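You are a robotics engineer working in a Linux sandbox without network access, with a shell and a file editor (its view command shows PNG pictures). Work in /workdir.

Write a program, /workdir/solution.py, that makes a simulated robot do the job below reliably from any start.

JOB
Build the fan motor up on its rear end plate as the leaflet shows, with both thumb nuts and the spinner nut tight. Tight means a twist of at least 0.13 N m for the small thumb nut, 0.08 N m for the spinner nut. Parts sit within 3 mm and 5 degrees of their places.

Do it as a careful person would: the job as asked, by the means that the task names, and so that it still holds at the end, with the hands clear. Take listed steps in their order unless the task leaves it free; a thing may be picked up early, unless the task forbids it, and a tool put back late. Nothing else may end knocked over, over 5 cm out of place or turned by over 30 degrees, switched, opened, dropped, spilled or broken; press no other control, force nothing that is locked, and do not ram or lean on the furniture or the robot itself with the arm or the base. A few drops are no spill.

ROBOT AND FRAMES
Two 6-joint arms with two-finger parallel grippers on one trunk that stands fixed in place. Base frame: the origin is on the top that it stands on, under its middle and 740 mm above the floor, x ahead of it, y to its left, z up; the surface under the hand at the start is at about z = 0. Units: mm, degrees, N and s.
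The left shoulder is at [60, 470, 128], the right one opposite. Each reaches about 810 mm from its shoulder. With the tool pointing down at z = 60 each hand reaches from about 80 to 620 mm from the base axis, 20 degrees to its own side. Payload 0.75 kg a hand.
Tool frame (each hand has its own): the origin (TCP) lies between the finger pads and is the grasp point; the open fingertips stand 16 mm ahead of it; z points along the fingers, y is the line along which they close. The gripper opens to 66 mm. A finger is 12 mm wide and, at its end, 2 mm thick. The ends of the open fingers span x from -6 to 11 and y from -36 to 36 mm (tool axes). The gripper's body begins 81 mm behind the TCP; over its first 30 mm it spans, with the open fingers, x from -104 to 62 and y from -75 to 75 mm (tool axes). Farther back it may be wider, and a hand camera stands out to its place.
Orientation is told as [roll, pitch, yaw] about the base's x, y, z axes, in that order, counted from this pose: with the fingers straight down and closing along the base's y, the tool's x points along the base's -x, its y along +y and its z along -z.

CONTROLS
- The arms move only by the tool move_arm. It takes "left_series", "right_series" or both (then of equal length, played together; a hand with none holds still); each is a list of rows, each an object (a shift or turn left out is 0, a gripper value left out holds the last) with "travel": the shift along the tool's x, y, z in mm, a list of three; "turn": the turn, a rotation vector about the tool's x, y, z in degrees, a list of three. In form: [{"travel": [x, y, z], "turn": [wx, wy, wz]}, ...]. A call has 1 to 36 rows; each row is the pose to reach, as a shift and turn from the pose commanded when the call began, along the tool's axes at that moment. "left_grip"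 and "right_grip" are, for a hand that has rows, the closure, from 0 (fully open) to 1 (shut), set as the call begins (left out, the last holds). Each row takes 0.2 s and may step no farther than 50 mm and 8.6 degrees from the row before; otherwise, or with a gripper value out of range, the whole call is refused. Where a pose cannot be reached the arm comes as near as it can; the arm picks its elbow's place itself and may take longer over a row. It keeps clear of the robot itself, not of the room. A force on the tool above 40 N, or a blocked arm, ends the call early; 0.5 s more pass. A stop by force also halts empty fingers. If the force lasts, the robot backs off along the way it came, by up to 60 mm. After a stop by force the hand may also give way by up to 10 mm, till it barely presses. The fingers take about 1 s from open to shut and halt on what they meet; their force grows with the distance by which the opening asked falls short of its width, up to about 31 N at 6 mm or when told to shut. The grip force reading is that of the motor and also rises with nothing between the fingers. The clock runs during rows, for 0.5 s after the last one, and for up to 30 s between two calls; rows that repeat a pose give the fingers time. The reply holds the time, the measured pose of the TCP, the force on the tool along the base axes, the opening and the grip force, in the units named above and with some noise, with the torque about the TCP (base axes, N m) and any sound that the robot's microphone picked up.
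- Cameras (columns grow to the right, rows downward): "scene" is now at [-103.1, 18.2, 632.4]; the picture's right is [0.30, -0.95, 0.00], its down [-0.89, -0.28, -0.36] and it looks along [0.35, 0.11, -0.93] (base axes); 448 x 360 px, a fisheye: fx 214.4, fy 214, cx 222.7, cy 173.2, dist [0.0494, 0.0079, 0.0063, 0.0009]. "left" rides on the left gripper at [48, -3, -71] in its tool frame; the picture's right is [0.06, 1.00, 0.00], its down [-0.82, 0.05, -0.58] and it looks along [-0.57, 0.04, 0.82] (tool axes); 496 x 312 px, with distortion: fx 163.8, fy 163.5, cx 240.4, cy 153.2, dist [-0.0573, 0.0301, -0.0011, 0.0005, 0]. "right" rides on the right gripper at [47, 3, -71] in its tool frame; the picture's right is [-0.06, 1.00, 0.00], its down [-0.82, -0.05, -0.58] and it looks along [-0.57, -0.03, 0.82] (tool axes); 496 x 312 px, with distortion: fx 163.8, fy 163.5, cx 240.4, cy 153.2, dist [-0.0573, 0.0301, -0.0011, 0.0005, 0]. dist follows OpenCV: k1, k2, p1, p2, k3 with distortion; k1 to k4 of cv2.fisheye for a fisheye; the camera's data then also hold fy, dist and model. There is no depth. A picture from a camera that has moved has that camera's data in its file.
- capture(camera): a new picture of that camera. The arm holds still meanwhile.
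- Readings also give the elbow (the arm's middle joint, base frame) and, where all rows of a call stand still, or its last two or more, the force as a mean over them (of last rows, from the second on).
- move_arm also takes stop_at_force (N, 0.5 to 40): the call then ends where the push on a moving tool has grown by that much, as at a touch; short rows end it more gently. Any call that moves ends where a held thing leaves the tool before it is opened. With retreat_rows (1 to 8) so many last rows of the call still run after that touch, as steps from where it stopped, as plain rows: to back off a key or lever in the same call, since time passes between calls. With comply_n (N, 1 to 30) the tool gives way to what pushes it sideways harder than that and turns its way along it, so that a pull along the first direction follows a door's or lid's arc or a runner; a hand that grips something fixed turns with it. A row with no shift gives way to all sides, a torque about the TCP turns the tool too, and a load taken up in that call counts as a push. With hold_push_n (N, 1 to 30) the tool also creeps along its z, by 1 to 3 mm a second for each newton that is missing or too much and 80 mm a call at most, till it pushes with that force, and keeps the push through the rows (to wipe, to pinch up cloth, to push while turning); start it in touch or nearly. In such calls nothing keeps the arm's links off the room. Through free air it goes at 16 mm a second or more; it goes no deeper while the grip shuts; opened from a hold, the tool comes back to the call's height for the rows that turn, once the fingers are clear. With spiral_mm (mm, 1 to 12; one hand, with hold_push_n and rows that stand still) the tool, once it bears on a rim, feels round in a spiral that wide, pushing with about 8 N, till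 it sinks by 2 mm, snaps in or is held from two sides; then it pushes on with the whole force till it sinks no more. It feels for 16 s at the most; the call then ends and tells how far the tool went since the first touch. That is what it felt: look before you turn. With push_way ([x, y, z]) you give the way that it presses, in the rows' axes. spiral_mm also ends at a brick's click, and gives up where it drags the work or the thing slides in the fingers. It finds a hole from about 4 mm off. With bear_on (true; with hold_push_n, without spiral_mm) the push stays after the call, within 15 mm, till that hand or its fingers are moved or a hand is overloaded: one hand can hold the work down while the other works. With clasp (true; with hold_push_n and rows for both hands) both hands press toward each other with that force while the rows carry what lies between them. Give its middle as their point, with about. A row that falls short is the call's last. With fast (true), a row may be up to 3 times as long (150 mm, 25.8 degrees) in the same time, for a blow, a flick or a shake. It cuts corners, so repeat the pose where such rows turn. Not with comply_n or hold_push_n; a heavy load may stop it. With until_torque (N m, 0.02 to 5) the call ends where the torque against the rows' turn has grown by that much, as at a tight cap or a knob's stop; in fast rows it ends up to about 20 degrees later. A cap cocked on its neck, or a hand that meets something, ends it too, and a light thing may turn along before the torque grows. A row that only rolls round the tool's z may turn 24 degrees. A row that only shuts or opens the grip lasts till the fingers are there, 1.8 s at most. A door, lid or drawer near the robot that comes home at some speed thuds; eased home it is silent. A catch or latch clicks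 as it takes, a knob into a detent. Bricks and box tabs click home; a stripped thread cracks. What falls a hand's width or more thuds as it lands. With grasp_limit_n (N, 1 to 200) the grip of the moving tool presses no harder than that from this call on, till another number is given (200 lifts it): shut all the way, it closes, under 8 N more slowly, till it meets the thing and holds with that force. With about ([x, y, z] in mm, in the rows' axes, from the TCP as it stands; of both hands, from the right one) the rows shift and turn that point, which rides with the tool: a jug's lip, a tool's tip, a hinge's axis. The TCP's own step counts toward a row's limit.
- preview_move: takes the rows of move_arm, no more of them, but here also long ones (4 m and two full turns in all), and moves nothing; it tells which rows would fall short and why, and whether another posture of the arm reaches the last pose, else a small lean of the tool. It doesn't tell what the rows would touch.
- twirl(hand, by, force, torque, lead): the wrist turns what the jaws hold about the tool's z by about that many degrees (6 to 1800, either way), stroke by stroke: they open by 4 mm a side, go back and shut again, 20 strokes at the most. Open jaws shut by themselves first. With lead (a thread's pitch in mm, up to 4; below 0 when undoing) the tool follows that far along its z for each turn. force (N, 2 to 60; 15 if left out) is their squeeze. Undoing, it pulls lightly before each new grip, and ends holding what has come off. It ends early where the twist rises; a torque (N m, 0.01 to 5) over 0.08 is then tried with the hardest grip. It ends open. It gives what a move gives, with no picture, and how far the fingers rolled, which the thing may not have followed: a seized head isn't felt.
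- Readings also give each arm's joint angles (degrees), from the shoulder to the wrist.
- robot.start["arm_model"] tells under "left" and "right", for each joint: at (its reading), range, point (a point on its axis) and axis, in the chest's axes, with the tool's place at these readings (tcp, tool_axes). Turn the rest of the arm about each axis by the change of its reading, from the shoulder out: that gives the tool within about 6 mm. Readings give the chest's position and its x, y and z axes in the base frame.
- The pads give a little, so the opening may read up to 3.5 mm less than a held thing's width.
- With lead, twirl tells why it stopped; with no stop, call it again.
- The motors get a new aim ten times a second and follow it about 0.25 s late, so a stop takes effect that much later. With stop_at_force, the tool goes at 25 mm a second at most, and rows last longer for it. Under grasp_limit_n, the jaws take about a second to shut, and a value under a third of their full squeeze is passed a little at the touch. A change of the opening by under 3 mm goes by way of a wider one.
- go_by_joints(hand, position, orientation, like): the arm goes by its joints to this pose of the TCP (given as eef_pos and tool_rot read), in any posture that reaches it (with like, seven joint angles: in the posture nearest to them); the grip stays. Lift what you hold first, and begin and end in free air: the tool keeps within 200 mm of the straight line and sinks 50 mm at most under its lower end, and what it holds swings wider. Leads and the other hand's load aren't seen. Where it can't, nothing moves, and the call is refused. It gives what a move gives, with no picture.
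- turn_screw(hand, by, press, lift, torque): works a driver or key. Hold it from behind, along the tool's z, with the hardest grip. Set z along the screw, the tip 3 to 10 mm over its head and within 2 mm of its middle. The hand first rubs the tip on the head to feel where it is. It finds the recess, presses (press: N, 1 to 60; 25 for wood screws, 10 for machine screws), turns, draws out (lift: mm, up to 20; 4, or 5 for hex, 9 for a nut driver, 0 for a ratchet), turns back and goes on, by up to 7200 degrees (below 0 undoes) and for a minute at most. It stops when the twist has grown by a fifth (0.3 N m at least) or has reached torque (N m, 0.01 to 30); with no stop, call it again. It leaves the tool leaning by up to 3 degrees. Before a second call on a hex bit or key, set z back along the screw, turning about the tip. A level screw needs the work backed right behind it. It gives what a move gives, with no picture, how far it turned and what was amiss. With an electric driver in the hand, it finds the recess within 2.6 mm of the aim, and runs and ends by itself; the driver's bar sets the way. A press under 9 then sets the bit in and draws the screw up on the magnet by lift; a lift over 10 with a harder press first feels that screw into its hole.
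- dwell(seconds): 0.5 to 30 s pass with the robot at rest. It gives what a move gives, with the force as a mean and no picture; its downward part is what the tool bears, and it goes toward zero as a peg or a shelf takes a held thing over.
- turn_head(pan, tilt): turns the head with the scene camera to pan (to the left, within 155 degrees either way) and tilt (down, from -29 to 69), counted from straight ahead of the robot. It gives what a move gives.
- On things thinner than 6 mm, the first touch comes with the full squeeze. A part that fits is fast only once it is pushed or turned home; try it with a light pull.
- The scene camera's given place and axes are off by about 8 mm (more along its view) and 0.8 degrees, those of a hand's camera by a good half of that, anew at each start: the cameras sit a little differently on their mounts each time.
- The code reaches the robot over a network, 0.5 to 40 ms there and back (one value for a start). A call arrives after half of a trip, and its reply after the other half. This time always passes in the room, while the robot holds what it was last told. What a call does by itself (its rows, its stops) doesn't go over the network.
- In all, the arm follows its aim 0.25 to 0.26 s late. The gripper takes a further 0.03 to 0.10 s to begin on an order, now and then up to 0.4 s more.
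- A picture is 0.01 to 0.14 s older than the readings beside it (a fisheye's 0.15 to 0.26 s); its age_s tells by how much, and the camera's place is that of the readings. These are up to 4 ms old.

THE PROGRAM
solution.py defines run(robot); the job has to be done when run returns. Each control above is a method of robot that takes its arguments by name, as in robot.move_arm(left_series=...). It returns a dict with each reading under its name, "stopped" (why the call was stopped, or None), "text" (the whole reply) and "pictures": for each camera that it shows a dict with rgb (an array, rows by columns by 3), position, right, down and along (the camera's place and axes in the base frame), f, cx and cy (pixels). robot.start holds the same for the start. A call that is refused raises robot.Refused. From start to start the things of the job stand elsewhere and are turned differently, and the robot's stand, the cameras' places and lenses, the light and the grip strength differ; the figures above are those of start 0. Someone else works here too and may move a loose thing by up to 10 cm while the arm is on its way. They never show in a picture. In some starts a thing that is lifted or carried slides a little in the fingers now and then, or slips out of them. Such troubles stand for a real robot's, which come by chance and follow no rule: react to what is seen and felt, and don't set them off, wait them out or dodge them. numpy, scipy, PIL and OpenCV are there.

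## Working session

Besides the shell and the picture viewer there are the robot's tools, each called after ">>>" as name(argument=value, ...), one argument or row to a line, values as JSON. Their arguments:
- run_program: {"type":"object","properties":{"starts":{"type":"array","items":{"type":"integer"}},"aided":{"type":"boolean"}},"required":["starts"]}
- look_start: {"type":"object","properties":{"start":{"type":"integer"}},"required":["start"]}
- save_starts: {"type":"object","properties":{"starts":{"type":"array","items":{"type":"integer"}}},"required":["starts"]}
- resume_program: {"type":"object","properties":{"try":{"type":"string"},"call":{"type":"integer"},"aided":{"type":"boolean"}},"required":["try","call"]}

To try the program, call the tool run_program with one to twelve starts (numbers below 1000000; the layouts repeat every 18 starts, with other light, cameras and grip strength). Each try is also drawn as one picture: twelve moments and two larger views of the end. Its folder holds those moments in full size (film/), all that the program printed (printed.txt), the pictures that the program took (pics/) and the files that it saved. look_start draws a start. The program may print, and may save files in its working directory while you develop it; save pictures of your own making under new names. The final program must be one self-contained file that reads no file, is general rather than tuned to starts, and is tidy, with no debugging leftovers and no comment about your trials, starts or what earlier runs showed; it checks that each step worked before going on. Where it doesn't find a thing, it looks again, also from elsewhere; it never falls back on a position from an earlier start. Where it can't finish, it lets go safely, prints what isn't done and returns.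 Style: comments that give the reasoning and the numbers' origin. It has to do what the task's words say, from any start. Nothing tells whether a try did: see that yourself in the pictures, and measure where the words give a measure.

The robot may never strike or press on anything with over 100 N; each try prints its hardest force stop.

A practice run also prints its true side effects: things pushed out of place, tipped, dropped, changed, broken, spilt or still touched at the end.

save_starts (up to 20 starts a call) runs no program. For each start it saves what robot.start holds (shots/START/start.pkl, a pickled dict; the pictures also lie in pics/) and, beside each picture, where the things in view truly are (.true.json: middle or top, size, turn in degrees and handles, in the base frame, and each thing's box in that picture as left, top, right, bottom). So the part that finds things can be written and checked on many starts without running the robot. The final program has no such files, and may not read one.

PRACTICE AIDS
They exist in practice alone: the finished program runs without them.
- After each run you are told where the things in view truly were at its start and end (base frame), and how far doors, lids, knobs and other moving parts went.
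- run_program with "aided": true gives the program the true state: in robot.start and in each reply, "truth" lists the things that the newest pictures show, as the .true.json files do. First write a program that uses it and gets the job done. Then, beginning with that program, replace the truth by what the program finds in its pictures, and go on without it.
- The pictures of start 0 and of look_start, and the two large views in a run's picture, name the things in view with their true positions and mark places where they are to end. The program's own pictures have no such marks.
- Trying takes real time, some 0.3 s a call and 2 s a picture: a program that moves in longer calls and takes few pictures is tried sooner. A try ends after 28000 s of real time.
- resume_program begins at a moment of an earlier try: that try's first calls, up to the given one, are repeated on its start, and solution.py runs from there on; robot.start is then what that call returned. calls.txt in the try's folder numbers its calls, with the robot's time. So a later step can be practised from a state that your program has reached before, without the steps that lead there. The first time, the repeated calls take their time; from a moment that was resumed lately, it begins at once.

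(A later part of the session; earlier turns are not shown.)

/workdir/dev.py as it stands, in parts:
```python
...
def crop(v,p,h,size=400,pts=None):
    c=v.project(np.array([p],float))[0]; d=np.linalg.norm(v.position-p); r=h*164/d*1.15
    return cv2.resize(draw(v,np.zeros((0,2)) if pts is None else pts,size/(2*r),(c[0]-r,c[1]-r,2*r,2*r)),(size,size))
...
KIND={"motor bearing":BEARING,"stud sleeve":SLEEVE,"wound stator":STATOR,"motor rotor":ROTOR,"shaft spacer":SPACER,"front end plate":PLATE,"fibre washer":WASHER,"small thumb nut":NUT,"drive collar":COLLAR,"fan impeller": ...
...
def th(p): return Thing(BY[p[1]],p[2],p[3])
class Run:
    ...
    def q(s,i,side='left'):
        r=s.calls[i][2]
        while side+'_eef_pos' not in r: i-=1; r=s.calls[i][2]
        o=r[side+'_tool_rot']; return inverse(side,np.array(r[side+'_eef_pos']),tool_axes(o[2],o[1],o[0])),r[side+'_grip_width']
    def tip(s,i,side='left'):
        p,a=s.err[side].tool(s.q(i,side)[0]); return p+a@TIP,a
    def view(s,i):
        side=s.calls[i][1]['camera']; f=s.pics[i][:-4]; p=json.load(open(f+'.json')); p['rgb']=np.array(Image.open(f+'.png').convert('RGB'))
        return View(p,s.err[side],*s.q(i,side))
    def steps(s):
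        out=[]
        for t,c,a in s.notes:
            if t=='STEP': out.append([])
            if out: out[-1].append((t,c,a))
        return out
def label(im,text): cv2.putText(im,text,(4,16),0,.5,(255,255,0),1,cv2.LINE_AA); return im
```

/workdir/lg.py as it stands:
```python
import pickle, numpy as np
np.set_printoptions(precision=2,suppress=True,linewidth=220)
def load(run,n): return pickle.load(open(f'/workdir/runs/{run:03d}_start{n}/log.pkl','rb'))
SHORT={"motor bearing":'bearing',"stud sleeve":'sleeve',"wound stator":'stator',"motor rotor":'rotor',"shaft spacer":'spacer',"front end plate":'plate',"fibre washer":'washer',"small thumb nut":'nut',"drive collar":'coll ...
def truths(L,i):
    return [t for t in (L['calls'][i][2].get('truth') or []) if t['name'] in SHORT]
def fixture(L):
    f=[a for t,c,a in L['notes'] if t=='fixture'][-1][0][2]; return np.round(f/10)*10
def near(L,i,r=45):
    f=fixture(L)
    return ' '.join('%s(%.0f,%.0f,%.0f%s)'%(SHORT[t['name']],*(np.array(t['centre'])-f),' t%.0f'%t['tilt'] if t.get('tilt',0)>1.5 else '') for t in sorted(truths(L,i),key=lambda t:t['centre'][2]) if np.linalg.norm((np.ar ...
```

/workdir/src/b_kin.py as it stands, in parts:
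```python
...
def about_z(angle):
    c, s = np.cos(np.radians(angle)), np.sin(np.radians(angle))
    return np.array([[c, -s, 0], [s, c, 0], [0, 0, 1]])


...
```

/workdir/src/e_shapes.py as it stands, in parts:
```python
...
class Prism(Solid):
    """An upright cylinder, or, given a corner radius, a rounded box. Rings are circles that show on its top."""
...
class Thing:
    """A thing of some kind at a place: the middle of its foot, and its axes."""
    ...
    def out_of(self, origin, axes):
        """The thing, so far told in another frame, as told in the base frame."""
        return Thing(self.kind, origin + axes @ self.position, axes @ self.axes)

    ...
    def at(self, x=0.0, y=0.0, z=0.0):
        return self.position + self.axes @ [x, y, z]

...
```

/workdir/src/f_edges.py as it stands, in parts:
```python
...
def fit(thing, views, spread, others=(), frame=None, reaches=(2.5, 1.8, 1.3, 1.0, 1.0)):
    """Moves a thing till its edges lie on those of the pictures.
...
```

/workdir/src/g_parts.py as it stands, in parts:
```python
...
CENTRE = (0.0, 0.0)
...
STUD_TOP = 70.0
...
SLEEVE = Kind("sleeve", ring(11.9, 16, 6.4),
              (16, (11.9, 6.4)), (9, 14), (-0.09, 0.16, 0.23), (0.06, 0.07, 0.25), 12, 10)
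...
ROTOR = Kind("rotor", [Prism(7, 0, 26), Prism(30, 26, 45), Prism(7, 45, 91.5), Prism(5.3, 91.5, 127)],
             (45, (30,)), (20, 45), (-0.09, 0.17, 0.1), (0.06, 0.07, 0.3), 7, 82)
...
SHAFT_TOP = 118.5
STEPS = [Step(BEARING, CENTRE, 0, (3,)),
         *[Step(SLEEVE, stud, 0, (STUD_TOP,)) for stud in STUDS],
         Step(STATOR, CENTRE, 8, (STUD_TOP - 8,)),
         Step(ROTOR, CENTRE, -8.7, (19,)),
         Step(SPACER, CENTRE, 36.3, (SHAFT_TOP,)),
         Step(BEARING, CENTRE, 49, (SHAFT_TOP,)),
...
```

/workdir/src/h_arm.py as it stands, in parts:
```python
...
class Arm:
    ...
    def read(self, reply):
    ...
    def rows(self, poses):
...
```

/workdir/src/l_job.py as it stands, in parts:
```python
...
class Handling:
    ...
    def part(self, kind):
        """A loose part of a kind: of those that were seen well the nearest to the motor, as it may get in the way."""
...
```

```bash
cd /workdir && cat > t20.py <<'E'
exec(open('/workdir/dev.py').read())
NAME={v:k for k,v in KIND.items()}
run=int(sys.argv[1]); out=[]
for n in map(int,sys.argv[2:]):
    R=Run(run,n)
    for k,S in enumerate(R.steps()):
        st=STEPS[k]; i=[j for j,(t,c,a) in enumerate(S) if t=='over']
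        if not i: continue
        t,c,a=[x for x in S[:i[0]] if x[0]=='held'][-1]
        held=th(a[0]); held.position=held.position+a[1]; tip,ax=R.tip(c); part=held.out_of(tip,ax)
        tr=[x for x in truths(R.L,c) if x['name']==NAME[st.kind] and np.linalg.norm(np.array(x['centre'][:2])-part.position[:2])<12 and x['centre'][2]>part.position[2]-5]
        if not tr: continue
        x=tr[0]; v=R.view(c); built=[Thing(s.kind,R.fix.at(*s.at,s.seat),R.fix.axes) for s in STEPS[:k]]
        row=[n,k]
        for spread in (None,[1.5,1.5,1.5,0,0,0],[1.5,1.5,.01,0,0,0],[1.5,1.5,1.5,.5,.5,.5]):
            f,share=(R.fix,0) if spread is None else fit(R.fix,[v],spread,built+[part])
            loc=(part.at(z=x['size'][2]/2)-f.position)@f.axes
            e=loc-(np.array(x['centre'])-R.true)
            row+=list(e@about_z(-45)*[-1,1,1])
        out.append(row+[share])
out=np.array(out); np.save('/tmp/t20.npy',out)
for j in range(4):
    E=out[:,2+3*j:5+3*j]; print('variant',j,'mean',E.mean(0),'sd',E.std(0),'p95',np.percentile(abs(E-E.mean(0)),95,axis=0))
for k in range(17):
    m=out[:,1]==k
    if m.any(): print(k,STEPS[k].kind.name[-7:],m.sum(),*[ '| %s %s'%(out[m,2+3*j:5+3*j].mean(0).round(1),out[m,2+3*j:5+3*j].std(0).round(1)) for j in (0,1,3)],out[m,-1].mean().round(2))
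E
python t20.py 23 0 2 3 5 6 7 8 9 14 16
```

```text
variant 0 mean [-0.39  0.62 -0.33] sd [0.63 0.7  1.09] p95 [1.41 1.43 2.  ]
variant 1 mean [-0.32  0.5  -0.06] sd [0.64 0.74 1.29] p95 [1.37 1.54 2.63]
variant 2 mean [-0.32  0.54 -0.33] sd [0.65 0.71 1.09] p95 [1.4 1.5 2. ]
variant 3 mean [-0.22  0.58 -0.15] sd [1.27 0.96 1.29] p95 [2.57 1.98 2.66]
0 bearing 10 | [-0.6  0.3 -0.5] [0.3 0.3 0.6] | [-0.3  0.1 -0.1] [0.2 0.4 0.4] | [-0.  -0.2 -0. ] [0.2 0.3 0.4] 0.75
1 sleeve 10 | [-0.7  0.5 -0.3] [0.4 0.6 0.7] | [-0.3  0.3  0.1] [0.4 0.5 0.7] | [-1.1  0.3 -0.1] [0.4 0.4 0.7] 0.8
2 sleeve 10 | [-0.7  0.6 -0.5] [0.4 0.7 0.9] | [-0.6  0.5 -0.4] [0.5 0.7 0.9] | [ 0.7 -0.2 -1. ] [0.6 0.7 0.7] 0.76
3 stator 10 | [-0.2  0.7 -0.6] [0.5 0.7 0.5] | [ 0.   0.6 -0.4] [0.5 0.7 1.1] | [ 0.   1.  -0.5] [0.9 0.8 1.1] 0.8
4 rotor 9 | [-0.9  0.5 -0.4] [0.6 0.5 0.8] | [-0.8  0.5 -0.2] [0.6 0.5 1.1] | [-0.7  0.6 -0.1] [0.6 0.5 1.1] 0.72
5  spacer 9 | [-0.3  0.6  0.3] [0.3 0.8 0.8] | [-0.1  0.6  0.2] [0.5 0.7 0.7] | [0.4 0.7 0.1] [2.  0.9 0.7] 0.72
6 bearing 9 | [-0.4  0.8 -0. ] [0.7 0.8 1.1] | [-0.2  0.6  0.2] [0.7 0.7 1.4] | [-0.4  0.7  0.5] [1.6 0.5 1.4] 0.71
7 sleeve 8 | [-0.6  0.5 -0.6] [0.4 0.6 0.6] | [-0.4  0.3  0.3] [0.4 0.7 0.9] | [-1.4  0.2 -0. ] [0.4 0.8 0.7] 0.69
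8 sleeve 7 | [0.  0.7 0.5] [0.5 0.8 1.7] | [-0.4  0.5  0.3] [0.5 0.9 1.4] | [-0.8  0.9  0.4] [0.7 1.1 1.4] 0.76
9 d plate 6 | [-0.3  0.5  1.1] [0.5 1.1 1.5] | [-0.4  0.6  1.3] [0.7 1.1 1.6] | [-1.1  2.3  1.5] [0.7 1.5 1.3] 0.74
10 washer 6 | [-0.   0.8 -0.3] [0.6 0.5 1.2] | [0.4 0.3 1.2] [0.8 0.8 2.4] | [0.3 0.5 0.6] [1.  0.3 2.5] 0.68
11 washer 5 | [ 0.1  0.6 -0.3] [0.5 0.3 1. ] | [-0.3  0.7 -0.3] [0.5 0.5 0.7] | [ 0.5  0.4 -0.7] [1.2 0.7 0.3] 0.72
12 umb nut 5 | [-0.7  1.  -1.4] [0.5 0.5 0.5] | [-0.7  0.6 -0.8] [0.5 0.6 1.1] | [-0.3  0.7 -0.8] [0.8 1.1 0.9] 0.7
13 umb nut 4 | [ 0.2  0.4 -0.5] [0.2 0.3 1. ] | [-0.5  0.9 -1. ] [0.3 0.4 0.9] | [-0.8  0.  -1. ] [1.1 0.8 0.7] 0.68
14  collar 3 | [-1.3  1.1 -1.6] [0.7 1.1 0.5] | [-1.   0.9 -1.5] [0.6 1.2 1.5] | [ 1.6  1.6 -1.8] [2.6 0.2 1.4] 0.68
15 mpeller 3 | [-0.   0.9 -0.8] [0.8 0.8 1.2] | [-0.   0.9 -0.8] [0.8 0.8 1.2] | [-0.   0.9 -0.8] [0.8 0.8 1.2] 0.0
16 ner nut 3 | [ 1.   0.8 -0.7] [0.4 0.9 0.8] | [ 1.   0.8 -0.7] [0.4 0.9 0.8] | [ 1.   0.8 -0.7] [0.4 0.9 0.8] 0.0
```

```bash
cd /workdir && cat > t21.py <<'E'
exec(open('/workdir/dev.py').read())
ims=[]
for n,ks in ((8,(1,5,6,8,9,10,12,14,15,16)),(2,(2,5,6,7,9,11,13,14,15,16))):
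    R=Run(23,n)
    for k in ks:
        S=R.steps()[k]; st=STEPS[k]; i=[j for j,(t,c,a) in enumerate(S) if t=='over']
        t,c,a=[x for x in S[:i[0]] if x[0]=='held'][-1]
        v=R.view(c); top=R.fix.at(*st.at,st.entries[0])
        ims.append(label(crop(v,top+[0,0,2],26,300,np.array([top])),'%d %s'%(n,st.kind.name)))
cv2.imwrite('v/a.png',np.vstack([np.hstack(ims[i:i+5]) for i in range(0,20,5)])[...,::-1])
E
python t21.py
```

```text
(no output)
```

View /workdir/v/a.png

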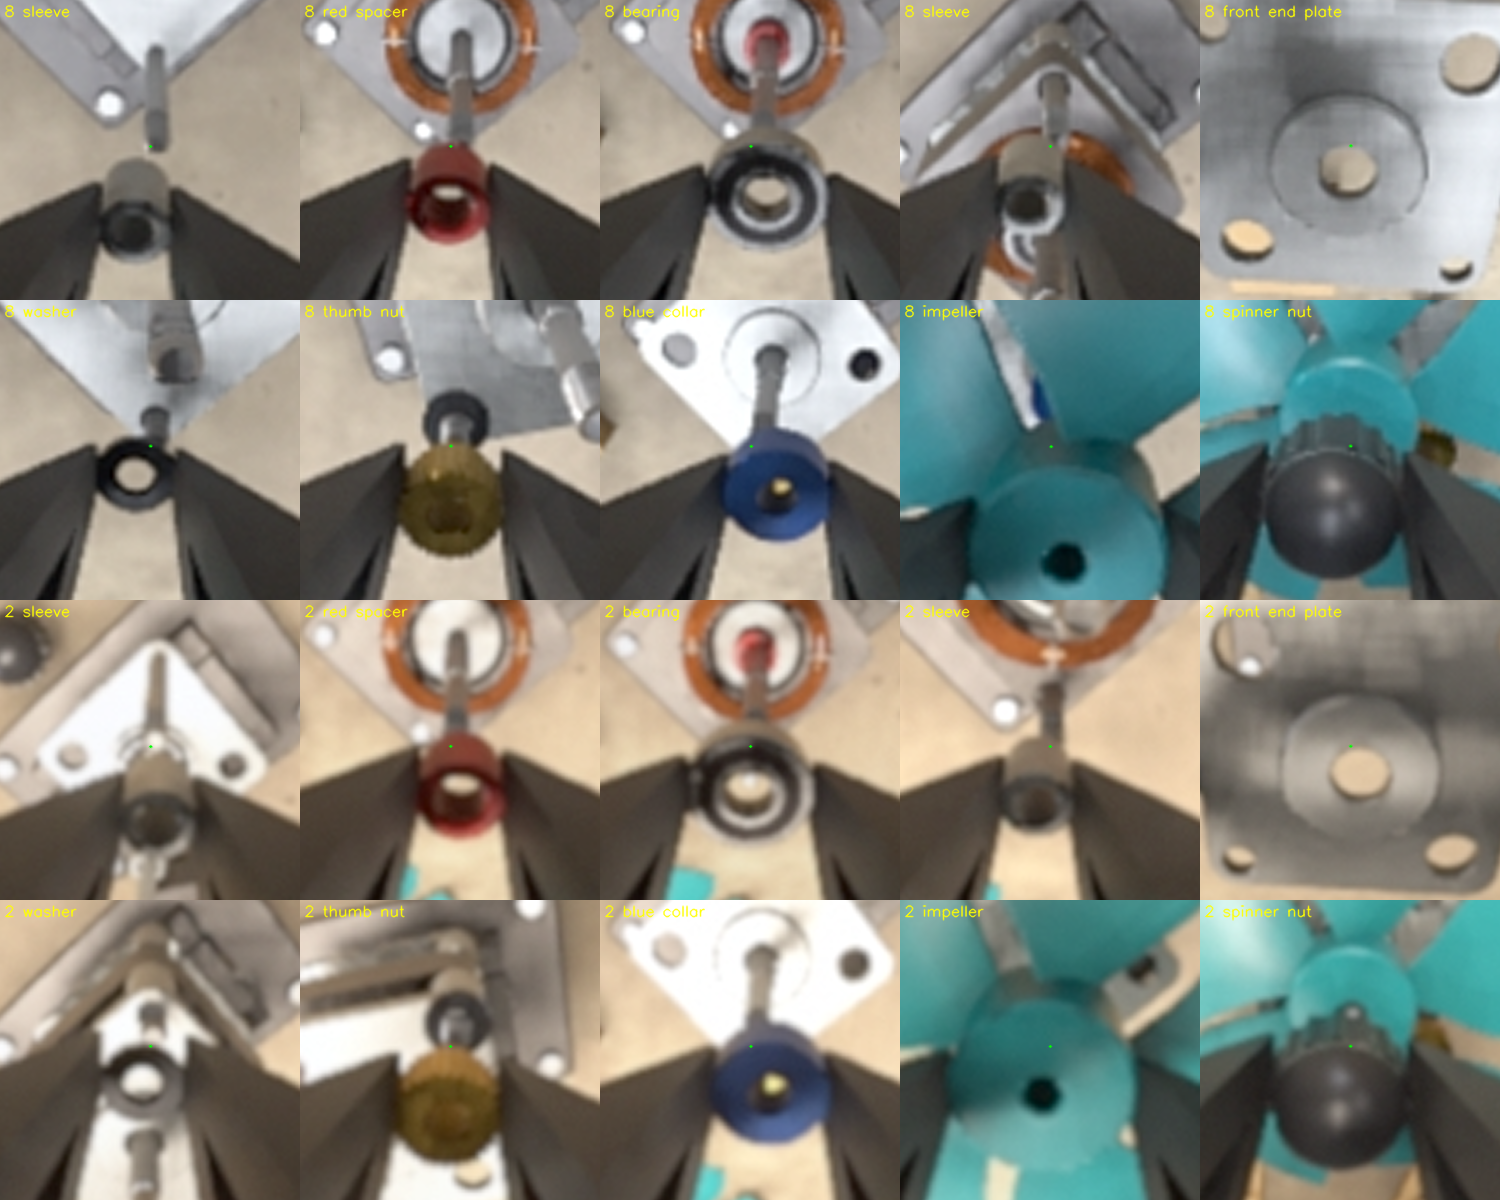

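```bash
cd /workdir && cat > t20.py <<'E'
exec(open('/workdir/dev.py').read())
import copy
NAME={v:k for k,v in KIND.items()}
def postkind(w,lo,hi):
    k=copy.copy(SLEEVE); k.shape=[Prism(w,lo,hi)]; return k
run=int(sys.argv[1]); out=[]
for n in map(int,sys.argv[2:]):
    R=Run(run,n)
    for k,S in enumerate(R.steps()):
        st=STEPS[k]; i=[j for j,(t,c,a) in enumerate(S) if t=='over']
        if not i or k in (0,3,4): continue
        t,c,a=[x for x in S[:i[0]] if x[0]=='held'][-1]
        held=th(a[0]); held.position=held.position+a[1]; tip,ax=R.tip(c); part=held.out_of(tip,ax)
        tr=[x for x in truths(R.L,c) if x['name']==NAME[st.kind] and np.linalg.norm(np.array(x['centre'][:2])-part.position[:2])<12 and x['centre'][2]>part.position[2]-5]
        if not tr: continue
        x=tr[0]; v=R.view(c); built=[Thing(s.kind,R.fix.at(*s.at,s.seat),R.fix.axes) for s in STEPS[:k] if s.kind is not ROTOR]
        row=[n,k]
        for var in (None,(5,.01,25),(5.5,.01,25),(5.5,.01,14)):
            f=R.fix.position.copy(); share=0
            if var:
                top=SHAFT_TOP if st.at==CENTRE else STUD_TOP
                p=Thing(postkind(var[0],-var[2],0),R.fix.at(*st.at,top),R.fix.axes)
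                p.position+=ax@[0,.6,0]
                g,share=fit(p,[v],[var[1],1.0,0,0,0,0],built+[part],frame=ax,reaches=(2.5,2,1.5,1,1))
                f+=g.position-R.fix.at(*st.at,top)
            e=(part.at(z=x['size'][2]/2)-f)-(np.array(x['centre'])-R.true)
            row+=[(e@about_z(-45))[1],share]
        out.append(row)
out=np.array(out); np.save('/tmp/t20.npy',out)
for j in range(4):
    m=out[:,3+2*j]>(.5 if j else -1); E=out[m,2+2*j]; print('variant',j,m.sum(),'mean %.2f sd %.2f'%(E.mean(),E.std()),'max',np.sort(abs(E-E.mean()))[-4:])
for k in range(17):
    m=out[:,1]==k
    if m.any(): print(k,STEPS[k].kind.name[-7:],out[m,2].round(1),out[m,6].round(1),out[m,7].round(1))
E
python t20.py 23 0 2 3 5 6 7 8 9 14 16
```

```text
variant 0 88 mean 0.66 sd 0.74 max [1.57 1.8  1.89 1.9 ]
variant 1 39 mean -0.09 sd 0.57 max [0.99 1.11 1.33 1.33]
variant 2 42 mean 0.14 sd 0.54 max [1.01 1.06 1.12 1.23]
variant 3 39 mean 0.01 sd 0.62 max [1.15 1.17 1.32 1.37]
1 sleeve [-0.2  1.1  0.6  0.6  0.   1.1  1.5 -0.4  0.4 -0.1] [-0.   0.3  0.8 -0.4 -0.7  0.3  0.4 -0.4 -0.1 -0.8] [0.6 0.6 0.5 0.5 0.7 0.5 0.5 0.5 0.4 0.4]
2 sleeve [ 0.3  0.6  0.7  0.8  0.8  1.1  2.2 -0.5  0.4 -0. ] [ 0.1  0.   0.1  0.3  0.3  0.8  1.1 -0.1 -0.4 -0.5] [0.5 0.6 0.4 0.6 0.6 0.6 0.6 0.7 0.7 0.6]
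5  spacer [ 0.   0.9  0.3  1.2  1.4  1.4 -1.1  0.9  0.3] [ 0.3 -0.1  0.   0.1  0.2 -0.5 -0.3 -0.5  0.1] [0.5 0.7 0.4 0.4 0.6 0.5 0.3 0.6 0.3]
6 bearing [ 0.5  0.8  1.3 -0.2  1.4  2.2 -0.3  1.3  0.6] [ 0.7  0.   1.1 -0.4 -0.1  0.6  0.1 -0.2  0.6] [0.6 0.5 0.4 0.2 0.4 0.7 0.6 0.5 0.6]
7 sleeve [ 0.2  0.9  1.2  0.7  0.4  1.5 -0.3 -0.2] [ 0.6  0.6  0.4 -0.4 -0.3  0.1 -0.4 -1. ] [0.4 0.6 0.5 0.4 0.7 0.4 0.7 0.6]
8 sleeve [ 0.3  0.4  1.2  0.6  2.  -0.8  0.7] [ 0.  -0.4  0.8 -0.3  0.7 -0.6  0.7] [0.3 0.6 0.4 0.5 0.5 0.6 0.4]
9 d plate [-0.4  1.5  1.3  1.6 -1.2  0.4] [-0.9  1.4  0.9  1.1 -1.7 -0.1] [0. 0. 0. 0. 0. 0.]
10 washer [ 0.9  1.6  1.   1.2 -0.1  0.9] [0.5 0.8 0.4 0.2 0.2 0.1] [0.5 0.7 0.8 0.5 0.5 0.4]
11 washer [0.4 0.3 0.5 1.1 0.4] [ 0.6 -0.1 -0.2  0.1 -0. ] [0.3 0.6 0.5 0.6 0.5]
12 umb nut [-0.   1.8  1.1  1.6  0.6] [-0.5  0.8  1.4  1.5  1.2] [0.  0.2 0.7 0.3 0.6]
13 umb nut [0.  0.2 0.3 0.8] [-1.3 -0.  -0.3  0.7] [0.4 0.4 0.5 0.4]
14  collar [0.  0.5 2.6] [-0.6 -0.3  0.8] [0.7 0.7 0.7]
15 mpeller [0.3 0.4 2. ] [-0.3 -0.2  1.4] [0. 0. 0.]
16 ner nut [-0.2  0.6  2. ] [0.2 1.6 2.5] [0.  0.1 0. ]
```

```bash
cd /workdir && python - <<'E'
from dev import *
for n in (0,2,3,5,6,7,8,9,14,16):
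    R=Run(23,n); S=R.steps()[0]
    s=''
    for t,c,a in S:
        if t in('shut','over','stuck','spiral','at seat'):
            tr=[x for x in truths(R.L,c) if x['name']=='motor bearing' and np.linalg.norm(np.array(x['centre'][:2])-R.tip(c)[0][:2])<15]
            s+=' %s %s tipz %.1f true %s |'%(t,np.round(a[0],1),R.tip(c)[0][2],tr and (tr[0]['foot_top_z'],tr[0]['tilt']))
    print(n,'fixz %.1f'%R.fix.position[2],s)
E
grep -B3 -A3 "robot's body\|own body\|fell short" runs/023_start3/log.txt | grep -v "^\.[0-9]* [0-9]*s \(survey\|watch\)" | cut -c1-250 | head -12; cat exp/short.py; sed -n 1,60p fake.py
```

```text
0 fixz 31.0  shut [-0.4  1.2  0.1] tipz 6.0 true [] | shut [-0.8 -0.4 -0.1] tipz 20.5 true ([17.0, 24.0], 0) | over [0.1 0.2 0. ] tipz 41.7 true ([38.0, 45.0], 0) | at seat [-0.1  0.2  0.6] tipz 35.3 true ([31.0, 38.0], 0) |
2 fixz 31.3  shut [-0.9 -0.3 -0.8] tipz 19.7 true ([17.0, 24.0], 0) | over [-0.2 -0.6 -0.1] tipz 41.3 true ([38.0, 45.0], 0) | stuck 2.9 tipz 37.3 true ([33.0, 41.0], 0) | spiral 2.0 tipz 36.4 true ([32.0, 40.0], 1) | at seat [0.8 0.4 2. ] tipz 36.5 true ([32.0, 40.0], 2) |
3 fixz 29.6  shut [-0.4  0.5 -0.3] tipz 20.2 true ([17.0, 24.0], 0) | over [-0.1  0.6  0.5] tipz 40.6 true ([37.0, 44.0], 0) | at seat [ 0.7 -0.4  0.6] tipz 33.7 true ([30.0, 38.0], 1) |
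5 fixz 30.5  shut [-1.1  1.7 -1.7] tipz 18.9 true ([17.0, 24.0], 0) | over [ 0.4 -0.3 -0.1] tipz 39.6 true ([37.0, 44.0], 0) | at seat [ 0.5 -0.4  2.5] tipz 35.2 true ([33.0, 40.0], 0) |
6 fixz 30.9  shut [-0.3  0.7 -0.3] tipz 15.8 true [] | shut [-1.1  0.9 -1.6] tipz 80.3 true [] | shut [-0.5 -0.  -0.2] tipz 20.6 true ([17.0, 24.0], 0) | over [-1.  -0.1 -0.1] tipz 41.4 true ([38.0, 45.0], 0) | stuck 3.0 tipz 37.5 true ([34.0, 42.0], 2) | spiral 0.9 tipz 35.4 true ([33.0, 40.0], 2) | at seat [ 1.1 -0.8  1. ] tipz 35.5 true ([33.0, 40.0], 2) |
7 fixz 30.4  shut [0.1 0.9 0.4] tipz 20.8 true ([17.0, 24.0], 0) | over [ 0.1  0.1 -0.9] tipz 40.7 true ([37.0, 44.0], 0) | at seat [ 0.4 -0.5 -0.1] tipz 34.5 true ([31.0, 38.0], 0) |
8 fixz 29.7  shut [ 0.1  0.2 -0.3] tipz 20.3 true ([17.0, 24.0], 0) | over [ 0.4 -0.4  0.6] tipz 40.9 true ([37.0, 45.0], 1) | at seat [0.2 0.1 1.6] tipz 34.9 true ([31.0, 38.0], 1) |
9 fixz 30.0  shut [-0.5 -0.2 -0.1] tipz 20.0 true [] | shut [ 0.7 -0.3 -0.6] tipz 20.1 true ([17.0, 24.0], 0) | over [ 0.4  0.2 -1.1] tipz 39.1 true ([36.0, 44.0], 0) | at seat [ 0.5 -0.5  1.7] tipz 34.9 true ([32.0, 39.0], 0) |
14 fixz 30.6  shut [ 0.   0.3 -0.2] tipz 4.2 true [] | shut [ 0.1  0.2 -2.4] tipz 79.5 true [] | shut [-0.3  1.5 -1.7] tipz 19.3 true ([17.0, 24.0], 0) | over [-0.1 -0.4 -0.3] tipz 39.5 true ([37.0, 44.0], 0) | stuck 2.8 tipz 35.6 true ([33.0, 40.0], 0) | spiral 2.1 tipz 34.9 true ([33.0, 40.0], 1) | at seat [ 0.5 -0.2  2.2] tipz 35.0 true ([33.0, 40.0], 1) |
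16 fixz 30.8  shut [ 0.9  0.4 -0.1] tipz 11.9 true [] | shut [-0.5  0.3 -1.1] tipz 19.6 true ([17.0, 24.0], 0) | over [-0.7  0.1 -0.9] tipz 39.5 true ([37.0, 44.0], 0) | at seat [ 0.3 -0.3  1.9] tipz 35.4 true ([32.0, 40.0], 1) |
378 682s seen plate(225.8 480.5 0.6 y127) [ 0.4   0.31 -1.05] 0.76 0.70 0.66
.379 683s said left hand out of reach, approached as far as the arm can: row 1 (row 1: the arm would meet the robot's body; short by 14.0 mm and 1.0 degrees)
.380 684s said left hand out of reach, approached as far as the arm can: row 4 (row 4: the arm would meet the robot's body; short by 4.0 mm and 0.0 degrees)
.381 685s said left hand out of reach, approached as far as the arm can: row 3 (row 3: the arm would meet the robot's body; short by 4.0 mm and 1.0 degrees)
.382 687s said left hand out of reach, approached as far as the arm can: row 5 (row 5: the arm would meet the robot's body; short by 5.0 mm and 1.0 degrees)
.383 688s said left hand out of reach, approached as far as the arm can: row 5 (row 5: the arm would meet the robot's body; short by 4.0 mm and 0.0 degrees)
.384 690s said left hand out of reach, approached as far as the arm can: row 5 (row 5: the arm would meet the robot's body; short by 5.0 mm and 1.0 degrees)
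.385 691s said left hand out of reach, approached as far as the arm can: row 3 (row 3: the arm would meet the robot's body; short by 6.0 mm and 0.0 degrees)
386 691s TROUBLE the left hand fell short of its pose 
--
406 726s found [225.39 480.23   1.7 ] impeller(383.9 8.4 0.0):0.65 plate(225.5 480.4 1.7 y127):0.75 collar(68.0 126.0 0.0):0.77 spinner(178.1 -15.4 0.0):0.73 washer(439.5 353.1 17.0):0.70 nut(250.1 -24.0 0.0):0.69 washer(404.0 346.1 17.0):0.69 nut(38
406 726s pick plate(225.5 480.4 1.7 y127) left yaw -53 lean 0 room 11.7 merit 8.9 open 66
_attempt = Assembly.attempt
def attempt(self, step):
    if step is STEPS[1]:
        raise KeyboardInterrupt
    _attempt(self, step)
def run_short(robot, run=run):
    try: run(robot)
    except KeyboardInterrupt: pickle.dump(LOG, open("log.pkl", "wb"))
Assembly.attempt = attempt
run = run_short
"""Kinematic stand-in for the robot: tests control flow and planning."""
import os,sys
exec(open('/workdir/dev.py').read())
n=int(sys.argv[1]); os.makedirs(f'/tmp/fake{n}',exist_ok=True); os.chdir(f'/tmp/fake{n}')
exec(open('/workdir/exp/log.py').read())
V,ERR,PTS=survey(n)
cache=f'/workdir/exp/fk{n}.pkl'
if not os.path.exists(cache):
    found=find(Patch(V,*TABLE),[FIXTURE]+[s.kind for s in STEPS],{},[],[])
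    pickle.dump([(t.kind.name,t.position,t.axes,m) for t,m in found.items()],open(cache,'wb'))
BY={k.name:k for k in KINDS}
FOUND={Thing(BY[k],p,a):m for k,p,a,m in pickle.load(open(cache,'rb'))}
class Refused(Exception): pass
class Fake:
    Refused=Refused
    def __init__(s):
        st=start(n); s.cmd={}; s.open={'left':66.,'right':66.}; s.t=0; s.q={}; s.worst={}; s.turned=0
        for k in SIGN:
            r=st[k+'_tool_rot']; s.cmd[k]=(np.array(st[k+'_eef_pos']),tool_axes(r[2],r[1],r[0])); s.q[k]=inverse(k,*s.cmd[k])
        s.start=s.reply()
    def reply(s,stopped=None,m=0.08):
        r=dict(stopped=stopped,text='',time=s.t,pictures={k:V[0].picture for k in SIGN})
        for k in SIGN:
            p,a=forward(k,s.q[k]); r[k+'_eef_pos']=p; r[k+'_tool_rot']=Rotation.from_matrix(a@DOWN).as_euler('xyz',degrees=True)
            r[k+'_grip_width']=s.open[k]; r[k+'_grip_force']=0; r[k+'_force']=[0,0,0]; r[k+'_moment']=[0,0,m]
        return r
    def capture(s,camera): return s.reply()
    def to(s,k,p,a):
        q=inverse(k,p,a); q=q+np.array([0,.45,.45,0,0,0])*gravity(k,q)
        if abs(q[5])>175 or q[4]>128 or q[2]<12: print('LIMIT',k,q,LOG['notes'][-1][0])
        s.q[k]=np.clip(s.q[k],q-SLACK,q+SLACK)
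    def move_arm(s,**o):
        k='left' if 'left_series' in o else 'right'; rows=o[k+'_series']; arm=JOB.arms[k]; p0,a0=s.cmd[k]; last=np.zeros(6); stopped=None; m=.08
        if not 0<len(rows)<=36: raise Refused('rows %d'%len(rows))
        if k+'_grip' in o:
            w=66*(1-o[k+'_grip']); s.open[k]=w
            if not(k=='right' and STEP[0] and STEP[0].kind is SPINNER and JOB.brought): s.open[k]=max(w,TARGET[0].width-.5)
        things=[t for t in JOB.bench.things() if t is not TARGET[1]]; cloud=np.vstack([OWN_PARTS,JOB.bench.tall]+[t.cloud() for t in things])
        for r in rows:
            row=np.r_[r.get('travel',[0,0,0]),r.get('turn',[0,0,0])]; d=turn_between(turn(last[3:]),turn(row[3:]))
            if np.linalg.norm(row[:3]-last[:3])>50 or np.linalg.norm(d)>(24 if not row[:5].any() else 8.6): raise Refused('step %s %s'%(row,last))
            last=row; s.cmd[k]=(p0+a0@row[:3],a0@turn(row[3:])); s.to(k,*s.cmd[k]); s.t+=.2
            p,a=arm.errors.tool(s.q[k]); c=clearance(p+a@TIP,a,s.open[k],cloud)
            if c<1:
                key=(STEP[0].kind.name if STEP[0] else '',[x[0] for x in LOG['notes']][-1] if LOG['notes'] else '',k); s.worst[key]=min(s.worst.get(key,9),round(c,1))
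        s.t+=.5
        if 'hold_push_n' in o and 'push_way' in o and arm.held:
            for i in range(len(rows)*5):
                p,a=arm.errors.tool(s.q[k]); h=arm.held.out_of(p+a@TIP,a); st=STEP[0]
                floor=30+st.seat+st.thread if np.linalg.norm((h.position-JOB.bench.built[0].position)[:2])<40 else min(h.kind.feet) if arm.held else 0
                if h.position[2]<floor+max(0,-h.kind.grip): break
                s.cmd[k]=(s.cmd[k][0]+.5*a0@o['push_way'],s.cmd[k][1]); s.to(k,*s.cmd[k])
        if 'hold_push_n' in o: s.cmd[k]=(s.cmd[k][0]-8*UP,s.cmd[k][1])
        if STEP[0] and STEP[0].thread and last[5]>0 and not last[:5].any() and s.open[k]<STEP[0].kind.width:
            s.turned+=last[5]; over=s.turned-STEP[0].thread/.8*360
            if over>16 and 'until_torque' in o: stopped='torque'; s.turned-=over-16
            else: m+=.005*max(over,0)
        if LOG['notes'] and LOG['notes'][-1][0]=='started' and STEP[0].kind is SPINNER and len(rows)>3: s.q[k]=arm.q
        return s.reply(stopped,m)
STEP=[None]; TARGET=[SLEEVE,None]
```

```bash
cd /workdir && cat > t22.py <<'E'
exec(open('/workdir/dev.py').read())
NAME={v:k for k,v in KIND.items()}
run=int(sys.argv[1]); rows={}
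for n in map(int,sys.argv[2:]):
    R=Run(run,n)
    for k,S in enumerate(R.steps()):
        st=STEPS[k]
        for t,c,a in S:
            if t!='inspect': continue
            want=R.true+[*st.at,st.seat]
            tr=[x for x in truths(R.L,c) if x['name']==NAME[st.kind] and np.linalg.norm(np.array(x['centre'][:2])-want[:2])<6 and abs(x['foot_top_z'][0]-want[2])<15]
            ax=R.tip(c)[1]
            rows.setdefault(k,[]).append('%d:%s(%.1f %.1f)%.2f/%.2f/%.1f'%(n,'h%d'%(tr[0]['foot_top_z'][0]-want[2]) if tr else 'NO',*(a[1]@ax)[:2],a[3],a[4],a[5]))
for k,r in rows.items(): print(k,STEPS[k].kind.name[-7:],' '.join(r[:14]))
E
python t22.py 23 0 2 3 5 6 7 8 9 14 16; sed -n '/^def colour_misfit/,/^def /p' src/j_find.py; python - <<'E'
exec(open('/workdir/dev.py').read())
R=Run(23,3)
for i in range(376,386):
    name,args,r,lines=R.calls[i]
    if name!='capture': print(i,R.tip(i)[0],R.q(i)[0],r['left_tool_rot'])
E
```

```text
0 bearing 0:h0(-0.1 0.1)0.73/0.60/1.0 2:h0(-0.2 -2.2)0.71/0.47/1.9 3:h0(-1.0 -2.5)0.79/0.60/1.5 5:h-1(-1.7 -0.7)0.68/0.38/0.5 6:h0(-1.1 -1.6)0.77/0.58/1.9 7:h0(-0.2 -2.3)0.78/0.53/1.3 8:h0(0.7 -2.1)0.77/0.54/1.4 9:h0(0.8 -0.2)0.72/0.53/1.1 14:h0(0.6 -1.5)0.78/0.50/1.7 16:h0(0.1 -2.4)0.74/0.52/1.4
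1 sleeve 0:h0(-0.3 0.1)0.61/0.65/0.7 2:h0(-0.3 0.3)0.63/0.70/0.8 3:h0(-0.7 -0.3)0.62/0.85/0.5 5:h0(-0.2 -0.1)0.62/0.79/1.0 6:h0(-0.2 0.2)0.63/0.64/0.9 7:h0(0.0 0.2)0.62/0.70/0.4 8:h0(-0.4 0.2)0.56/0.74/1.0 9:h0(-0.3 -0.1)0.67/0.82/0.7 14:h0(-0.3 0.1)0.70/0.82/0.6 16:h0(0.3 0.0)0.63/0.79/0.5
2 sleeve 0:h0(0.9 -0.8)0.53/0.49/0.6 2:h0(-2.0 0.6)0.53/0.36/0.7 3:h0(1.0 -0.3)0.59/0.55/0.5 5:h0(-2.2 0.6)0.58/0.33/0.9 6:h0(-2.1 0.9)0.55/0.49/0.8 7:h0(-1.8 1.2)0.61/0.38/1.1 8:h0(-0.9 -1.8)0.60/0.51/0.7 9:h0(-2.4 -0.0)0.58/0.44/1.0 14:h0(-2.3 0.8)0.56/0.42/0.7 16:h0(-0.4 3.1)0.52/0.38/0.9
3 stator 0:h0(-0.4 0.4)0.56/0.56/0.5 2:h0(0.1 1.4)0.51/0.54/1.4 3:h0(-0.2 0.6)0.59/0.55/0.4 5:h0(-0.2 0.3)0.61/0.61/0.3 6:h0(-0.7 0.5)0.62/0.55/0.2 7:h0(-0.1 1.1)0.53/0.51/0.6 8:h0(-0.4 1.1)0.51/0.52/1.5 9:h0(0.2 0.8)0.52/0.49/1.2 14:h0(-1.0 0.5)0.58/0.55/1.0 16:h0(-0.6 -0.5)0.59/0.57/0.7
4 rotor 0:h0(-1.7 1.3)0.56/0.49/0.5 2:h0(-0.9 0.9)0.64/0.44/0.4 3:h0(0.8 -0.0)0.57/0.50/0.3 5:h0(-1.5 1.5)0.58/0.43/0.9 6:h0(1.4 0.5)0.65/0.55/0.7 8:h0(-1.1 1.9)0.63/0.46/0.3 9:h0(-1.3 -0.4)0.66/0.44/0.5 14:h0(0.9 0.7)0.68/0.41/0.3 16:h0(-1.0 1.0)0.62/0.41/0.3
5  spacer 0:h0(1.6 -0.3)0.56/0.50/1.1 2:h0(0.7 -0.1)0.78/0.58/1.3 3:h0(-0.1 0.5)0.61/0.59/0.7 5:h0(-0.4 0.7)0.68/0.64/1.0 6:h0(0.2 -0.0)0.75/0.75/1.2 8:h0(-0.7 0.7)0.73/0.67/1.4 9:h0(2.3 -0.8)0.79/0.49/1.3 14:h0(0.7 0.7)0.74/0.69/1.1 16:h0(0.8 -0.1)0.69/0.65/0.9
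6 bearing 0:NO(2.3 1.1)0.43/0.33/4.9 2:h0(0.3 0.5)0.75/0.67/0.7 3:NO(0.8 -2.0)0.50/0.37/1.4 5:NO(0.3 -1.8)0.51/0.32/1.4 6:h0(-0.2 -0.2)0.81/0.78/1.9 8:h0(-0.0 1.0)0.77/0.73/1.2 9:h0(0.4 -1.0)0.82/0.72/1.2 14:h0(0.2 0.3)0.80/0.77/1.1 16:h0(-0.1 0.3)0.75/0.73/1.4
7 sleeve 0:h0(-0.1 -0.3)0.53/0.63/0.7 2:h0(-0.3 0.2)0.60/0.73/0.8 3:h0(-0.0 0.2)0.49/0.60/0.6 5:h0(0.0 0.1)0.52/0.58/1.1 6:h0(-0.0 0.5)0.55/0.63/1.1 8:h0(-0.8 0.7)0.65/0.70/0.6 9:h0(-0.2 -0.4)0.60/0.81/0.6 16:h0(0.3 -0.1)0.55/0.65/0.5
8 sleeve 0:h0(0.8 -0.2)0.67/0.81/0.8 2:h0(0.9 0.3)0.55/0.57/0.8 3:h0(0.4 0.2)0.70/0.84/0.5 6:NO(2.0 1.8)0.42/0.50/2.1 6:NO(2.5 -1.8)0.42/0.39/1.6 8:h0(0.5 1.2)0.58/0.67/0.7 9:h0(0.7 -0.5)0.58/0.66/0.6 16:h0(1.0 0.2)0.70/0.73/0.1
9 d plate 0:h0(-0.1 0.5)0.63/0.76/0.8 2:h0(-0.2 1.1)0.66/0.78/1.8 6:h-2(-0.3 0.5)0.66/0.80/1.2 8:h0(0.3 0.6)0.75/0.82/0.6 9:h0(-0.8 -0.5)0.73/0.78/0.8 16:h0(0.3 0.4)0.65/0.76/1.3
10 washer 0:h1(-1.1 0.1)0.77/0.86/1.9 2:h0(0.4 0.1)0.70/0.79/1.4 6:NO(1.1 1.1)0.38/0.33/3.1 8:h0(-0.1 0.9)0.70/0.82/1.7 9:h0(0.1 -0.4)0.70/0.81/1.2 16:h0(-0.0 0.3)0.77/0.79/1.4
11 washer 0:h0(-0.3 -0.0)0.45/0.43/2.4 2:h0(0.5 0.5)0.57/0.69/1.9 6:h-4(1.4 0.3)0.51/0.56/2.1 8:h0(-2.5 -1.8)0.59/0.51/2.7 16:h0(-1.0 -0.5)0.63/0.55/2.2
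12 umb nut 0:h0(0.0 0.2)0.58/0.57/2.3 2:h0(0.8 0.7)0.66/0.74/3.1 6:NO(2.5 -2.1)0.26/0.23/3.2 6:h-2(1.2 0.3)0.62/0.68/2.8 8:h0(-0.0 1.1)0.71/0.86/3.0 16:h0(0.1 0.3)0.65/0.72/2.8
13 umb nut 0:h4(-1.2 0.6)0.64/0.70/2.2 2:h0(0.3 0.8)0.71/0.78/2.1 8:h0(-0.1 1.0)0.67/0.73/2.2 16:NO(0.8 1.0)0.36/0.35/3.6 16:NO(0.6 0.1)0.36/0.33/3.7 16:NO(0.3 -0.4)0.34/0.26/3.7 16:NO(0.9 -0.7)0.36/0.34/3.6 16:NO(1.4 1.1)0.36/0.29/3.6
14  collar 0:h0(-0.0 0.9)0.74/0.67/0.9 2:NO(1.9 1.2)0.37/0.30/3.2 8:h0(-0.3 1.6)0.78/0.82/1.0
15 mpeller 0:h-1(1.1 1.6)0.53/0.62/2.9 2:h-10(2.8 2.0)0.45/0.44/3.2 8:h0(-1.2 1.1)0.66/0.85/3.0
16 ner nut 0:h0(1.4 0.5)0.60/0.41/7.9 2:h4(-1.7 0.0)0.62/0.65/3.7 2:h3(0.1 -0.6)0.63/0.68/3.5 2:h2(-0.4 -0.2)0.59/0.64/3.6 2:h1(-0.1 -0.4)0.59/0.68/4.2 2:h0(-1.0 0.0)0.57/0.60/3.6 8:h0(1.2 0.2)0.58/0.58/3.9 8:h0(0.7 -0.7)0.65/0.66/4.3 8:h0(-0.2 -0.1)0.59/0.61/4.0 8:h0(0.2 0.5)0.55/0.58/4.2 8:h0(1.1 0.1)0.58/0.56/4.2
def colour_misfit(thing, views):
    """How many of its kind's spreads the thing's colour is off."""
    diameter, height = thing.kind.paint
    points = circle(CENTRE, diameter / 2, height, 2.0)[:, :3] @ thing.axes.T + thing.position
    # 8 grey levels are added, so that the grain in dark things does not make a colour.
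    red, green, blue = np.median([np.log((sample(view.rgb, view.project(points)).mean(0) + 8) / (view.table_colour() + 8))
                                  for view in views], axis=0)
    colour = np.array([red - green, blue - green, (red + green + blue) / 3])
    return np.linalg.norm((colour - thing.kind.colour) / thing.kind.colour_spread)


def covers(thing, points, margin=0.0):
377 [224.55 479.68  31.62] [ -4.82 -25.08 151.09   1.32  55.8   35.92] [0.2, 2.1, 41.5]
379 [225.03 480.03  27.02] [ -4.85 -24.1  151.5    1.25  54.47  36.  ] [0.3, 2.1, 41.6]
380 [230.94 481.53  20.8 ] [ -5.05 -23.21 152.36   1.11  50.84  35.35] [-0.7, 0.5, 41.1]
381 [229.83 483.19  22.51] [ -5.07 -23.69 152.28   0.53  51.47  34.9 ] [-0.3, 0.3, 40.3]
382 [227.57 484.09  23.39] [ -5.38 -23.91 152.23   0.5   52.26  34.31] [0.0, 0.7, 40.0]
383 [226.59 484.11  22.97] [ -5.35 -23.5  152.04   0.44  52.68  34.37] [0.4, 1.2, 40.0]
384 [227.38 484.01  23.28] [ -5.09 -23.6  152.03   0.24  52.53  34.76] [0.4, 0.9, 40.0]
385 [227.27 484.42  22.09] [ -5.23 -23.39 152.17   0.23  52.18  34.43] [0.4, 0.9, 39.8]
```

```bash
cd /workdir && sed -n 60,140p fake.py; cat ed.py mk.py; sed -n '/^def blade_gap/,$p' src/j_find.py; sed -n '/^def across_rail/,/^def /p' src/j_find.py; sed -n '/^def find/,/^def /p' src/j_find.py
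```

```text
STEP=[None]; TARGET=[SLEEVE,None]
def fit(t,*a,**k): return t,.6
def search(t,*a,**k): return t,.6
def colour_misfit(*a): return 1.
def blade_gap(*a): return np.random.uniform(-36,36)
Bench.missing=lambda s,v:[]
_ar=across_rail
def across_rail(views,t): return _ar(V,t)
class Calibration:
    def __init__(s,v,e): s.points=PTS
    def add_landmarks(s,t): pass
def find(patch,wanted,known,fixed,doubted): return dict(FOUND) if FIXTURE in wanted else dict(JOB.bench.loose)
_nc=Bench.note_clutter
Bench.note_clutter=lambda s,p:_nc(s,Patch(V,*TABLE)) if not len(s.clutter) else None
_pick=Handling.pick
def pick(s,t,g): TARGET[:]=t.kind,t; _pick(s,t,g); TARGET[1]=None
Handling.pick=pick
_att=Assembly.attempt
def att(s,step):
    STEP[0]=step; R.turned=0
    if not any(t.kind is step.kind for t in s.bench.loose): print('hidden',step.kind.name); s.bench.loose[Thing(step.kind,(*s.bench.spots(Thing(step.kind,(200,200,0)),'left')[0],0))]=.6
    _att(s,step)
Assembly.attempt=att
_init=Assembly.__init__
def init(s,r):
    global JOB
    _init(s,r); JOB=s
Assembly.__init__=init
R=Fake(); t0=time.time(); run(R); print(n,'time %.0f calls %d cpu %.0f'%(R.t,len(LOG['calls']),time.time()-t0),'near:',R.worst)
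def sub(f,a,b,n=1):
    s=open(f).read(); assert a in s,(f,a); assert n==0 or s.count(a)==n,(f,a,s.count(a)); open(f,'w').write(s.replace(a,b))
import sys,glob
# usage: mk.py [--final] extra.py ...  -> solution.py = src/* + extras
s=''.join(open(f).read() for f in sorted(glob.glob('/workdir/src/*.py')))
if '--final' in sys.argv: s=''.join(l for l in s.splitlines(True) if not l.rstrip().endswith('#dev'))
else:
    for f in ['/workdir/exp/log.py']+sys.argv[1:]: s+='\n\n'+open(f).read()
open('/workdir/solution.py','w').write(s); compile(s,'solution.py','exec')
def blade_gap(view, impeller):
    """The direction (degrees) of a gap between the impeller's five blades."""
    points = circle(CENTRE, 52, 6, 2.0)[:, :3] + impeller.position
    points = points[view.shows(points)]
    red, green, _ = np.log(sample(view.rgb, view.project(points)) + 8.0).T
    angles = np.arctan2(*(points - impeller.position).T[1::-1])
    # The blades are blue-green, and nothing under them is.
    return np.angle((np.exp(5j * angles) * (red - green - np.mean(red - green))).sum(), deg=True) / 5
def across_rail(views, thing):
    """The direction (degrees) across the rail that a thing lies on, from the edges next to it."""
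    patch = Patch(views, thing.position[:2] - 20, thing.position[:2] + 20)
    distance = np.linalg.norm(patch.place(np.moveaxis(np.indices(patch.size), 0, -1)) - thing.position[:2], axis=-1)
    return np.angle(patch.edges(RAIL)[(distance > 9) & (distance < 17)].mean(), deg=True) / 2


def blade_gap(view, impeller):
def find(patch, wanted, known, fixed, doubted):
    """The best matches for a list of kinds, from the patch or among the known things, with their merits.

    Doubted things are earlier matches that did not hold from near."""
    found = {}
    # Large things go first, since their holes and rims look like small rings.
    for group in [[kind] for kind in KINDS if kind.large] + [[kind for kind in KINDS if not kind.large]]:
        candidates = {thing: merit for thing, merit in known.items() if thing.kind in group}
        for kind in group:
            if sum(thing.kind is kind and merit > 0.5 for thing, merit in known.items()) < wanted.count(kind):
                for thing, merit in sightings(patch, kind, fixed + list(found)):
                    candidates[thing] = merit - 0.12 * sum(alike(thing, other) for other in doubted)
        for thing in sorted(candidates, key=candidates.get, reverse=True):
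            if (candidates[thing] > 0.28 and not any(covers(other, thing.position, 2) for other in found)
                    and sum(other.kind is thing.kind for other in found) < wanted.count(thing.kind)):
                found[thing] = candidates[thing]
    return found


def across_rail(views, thing):
```

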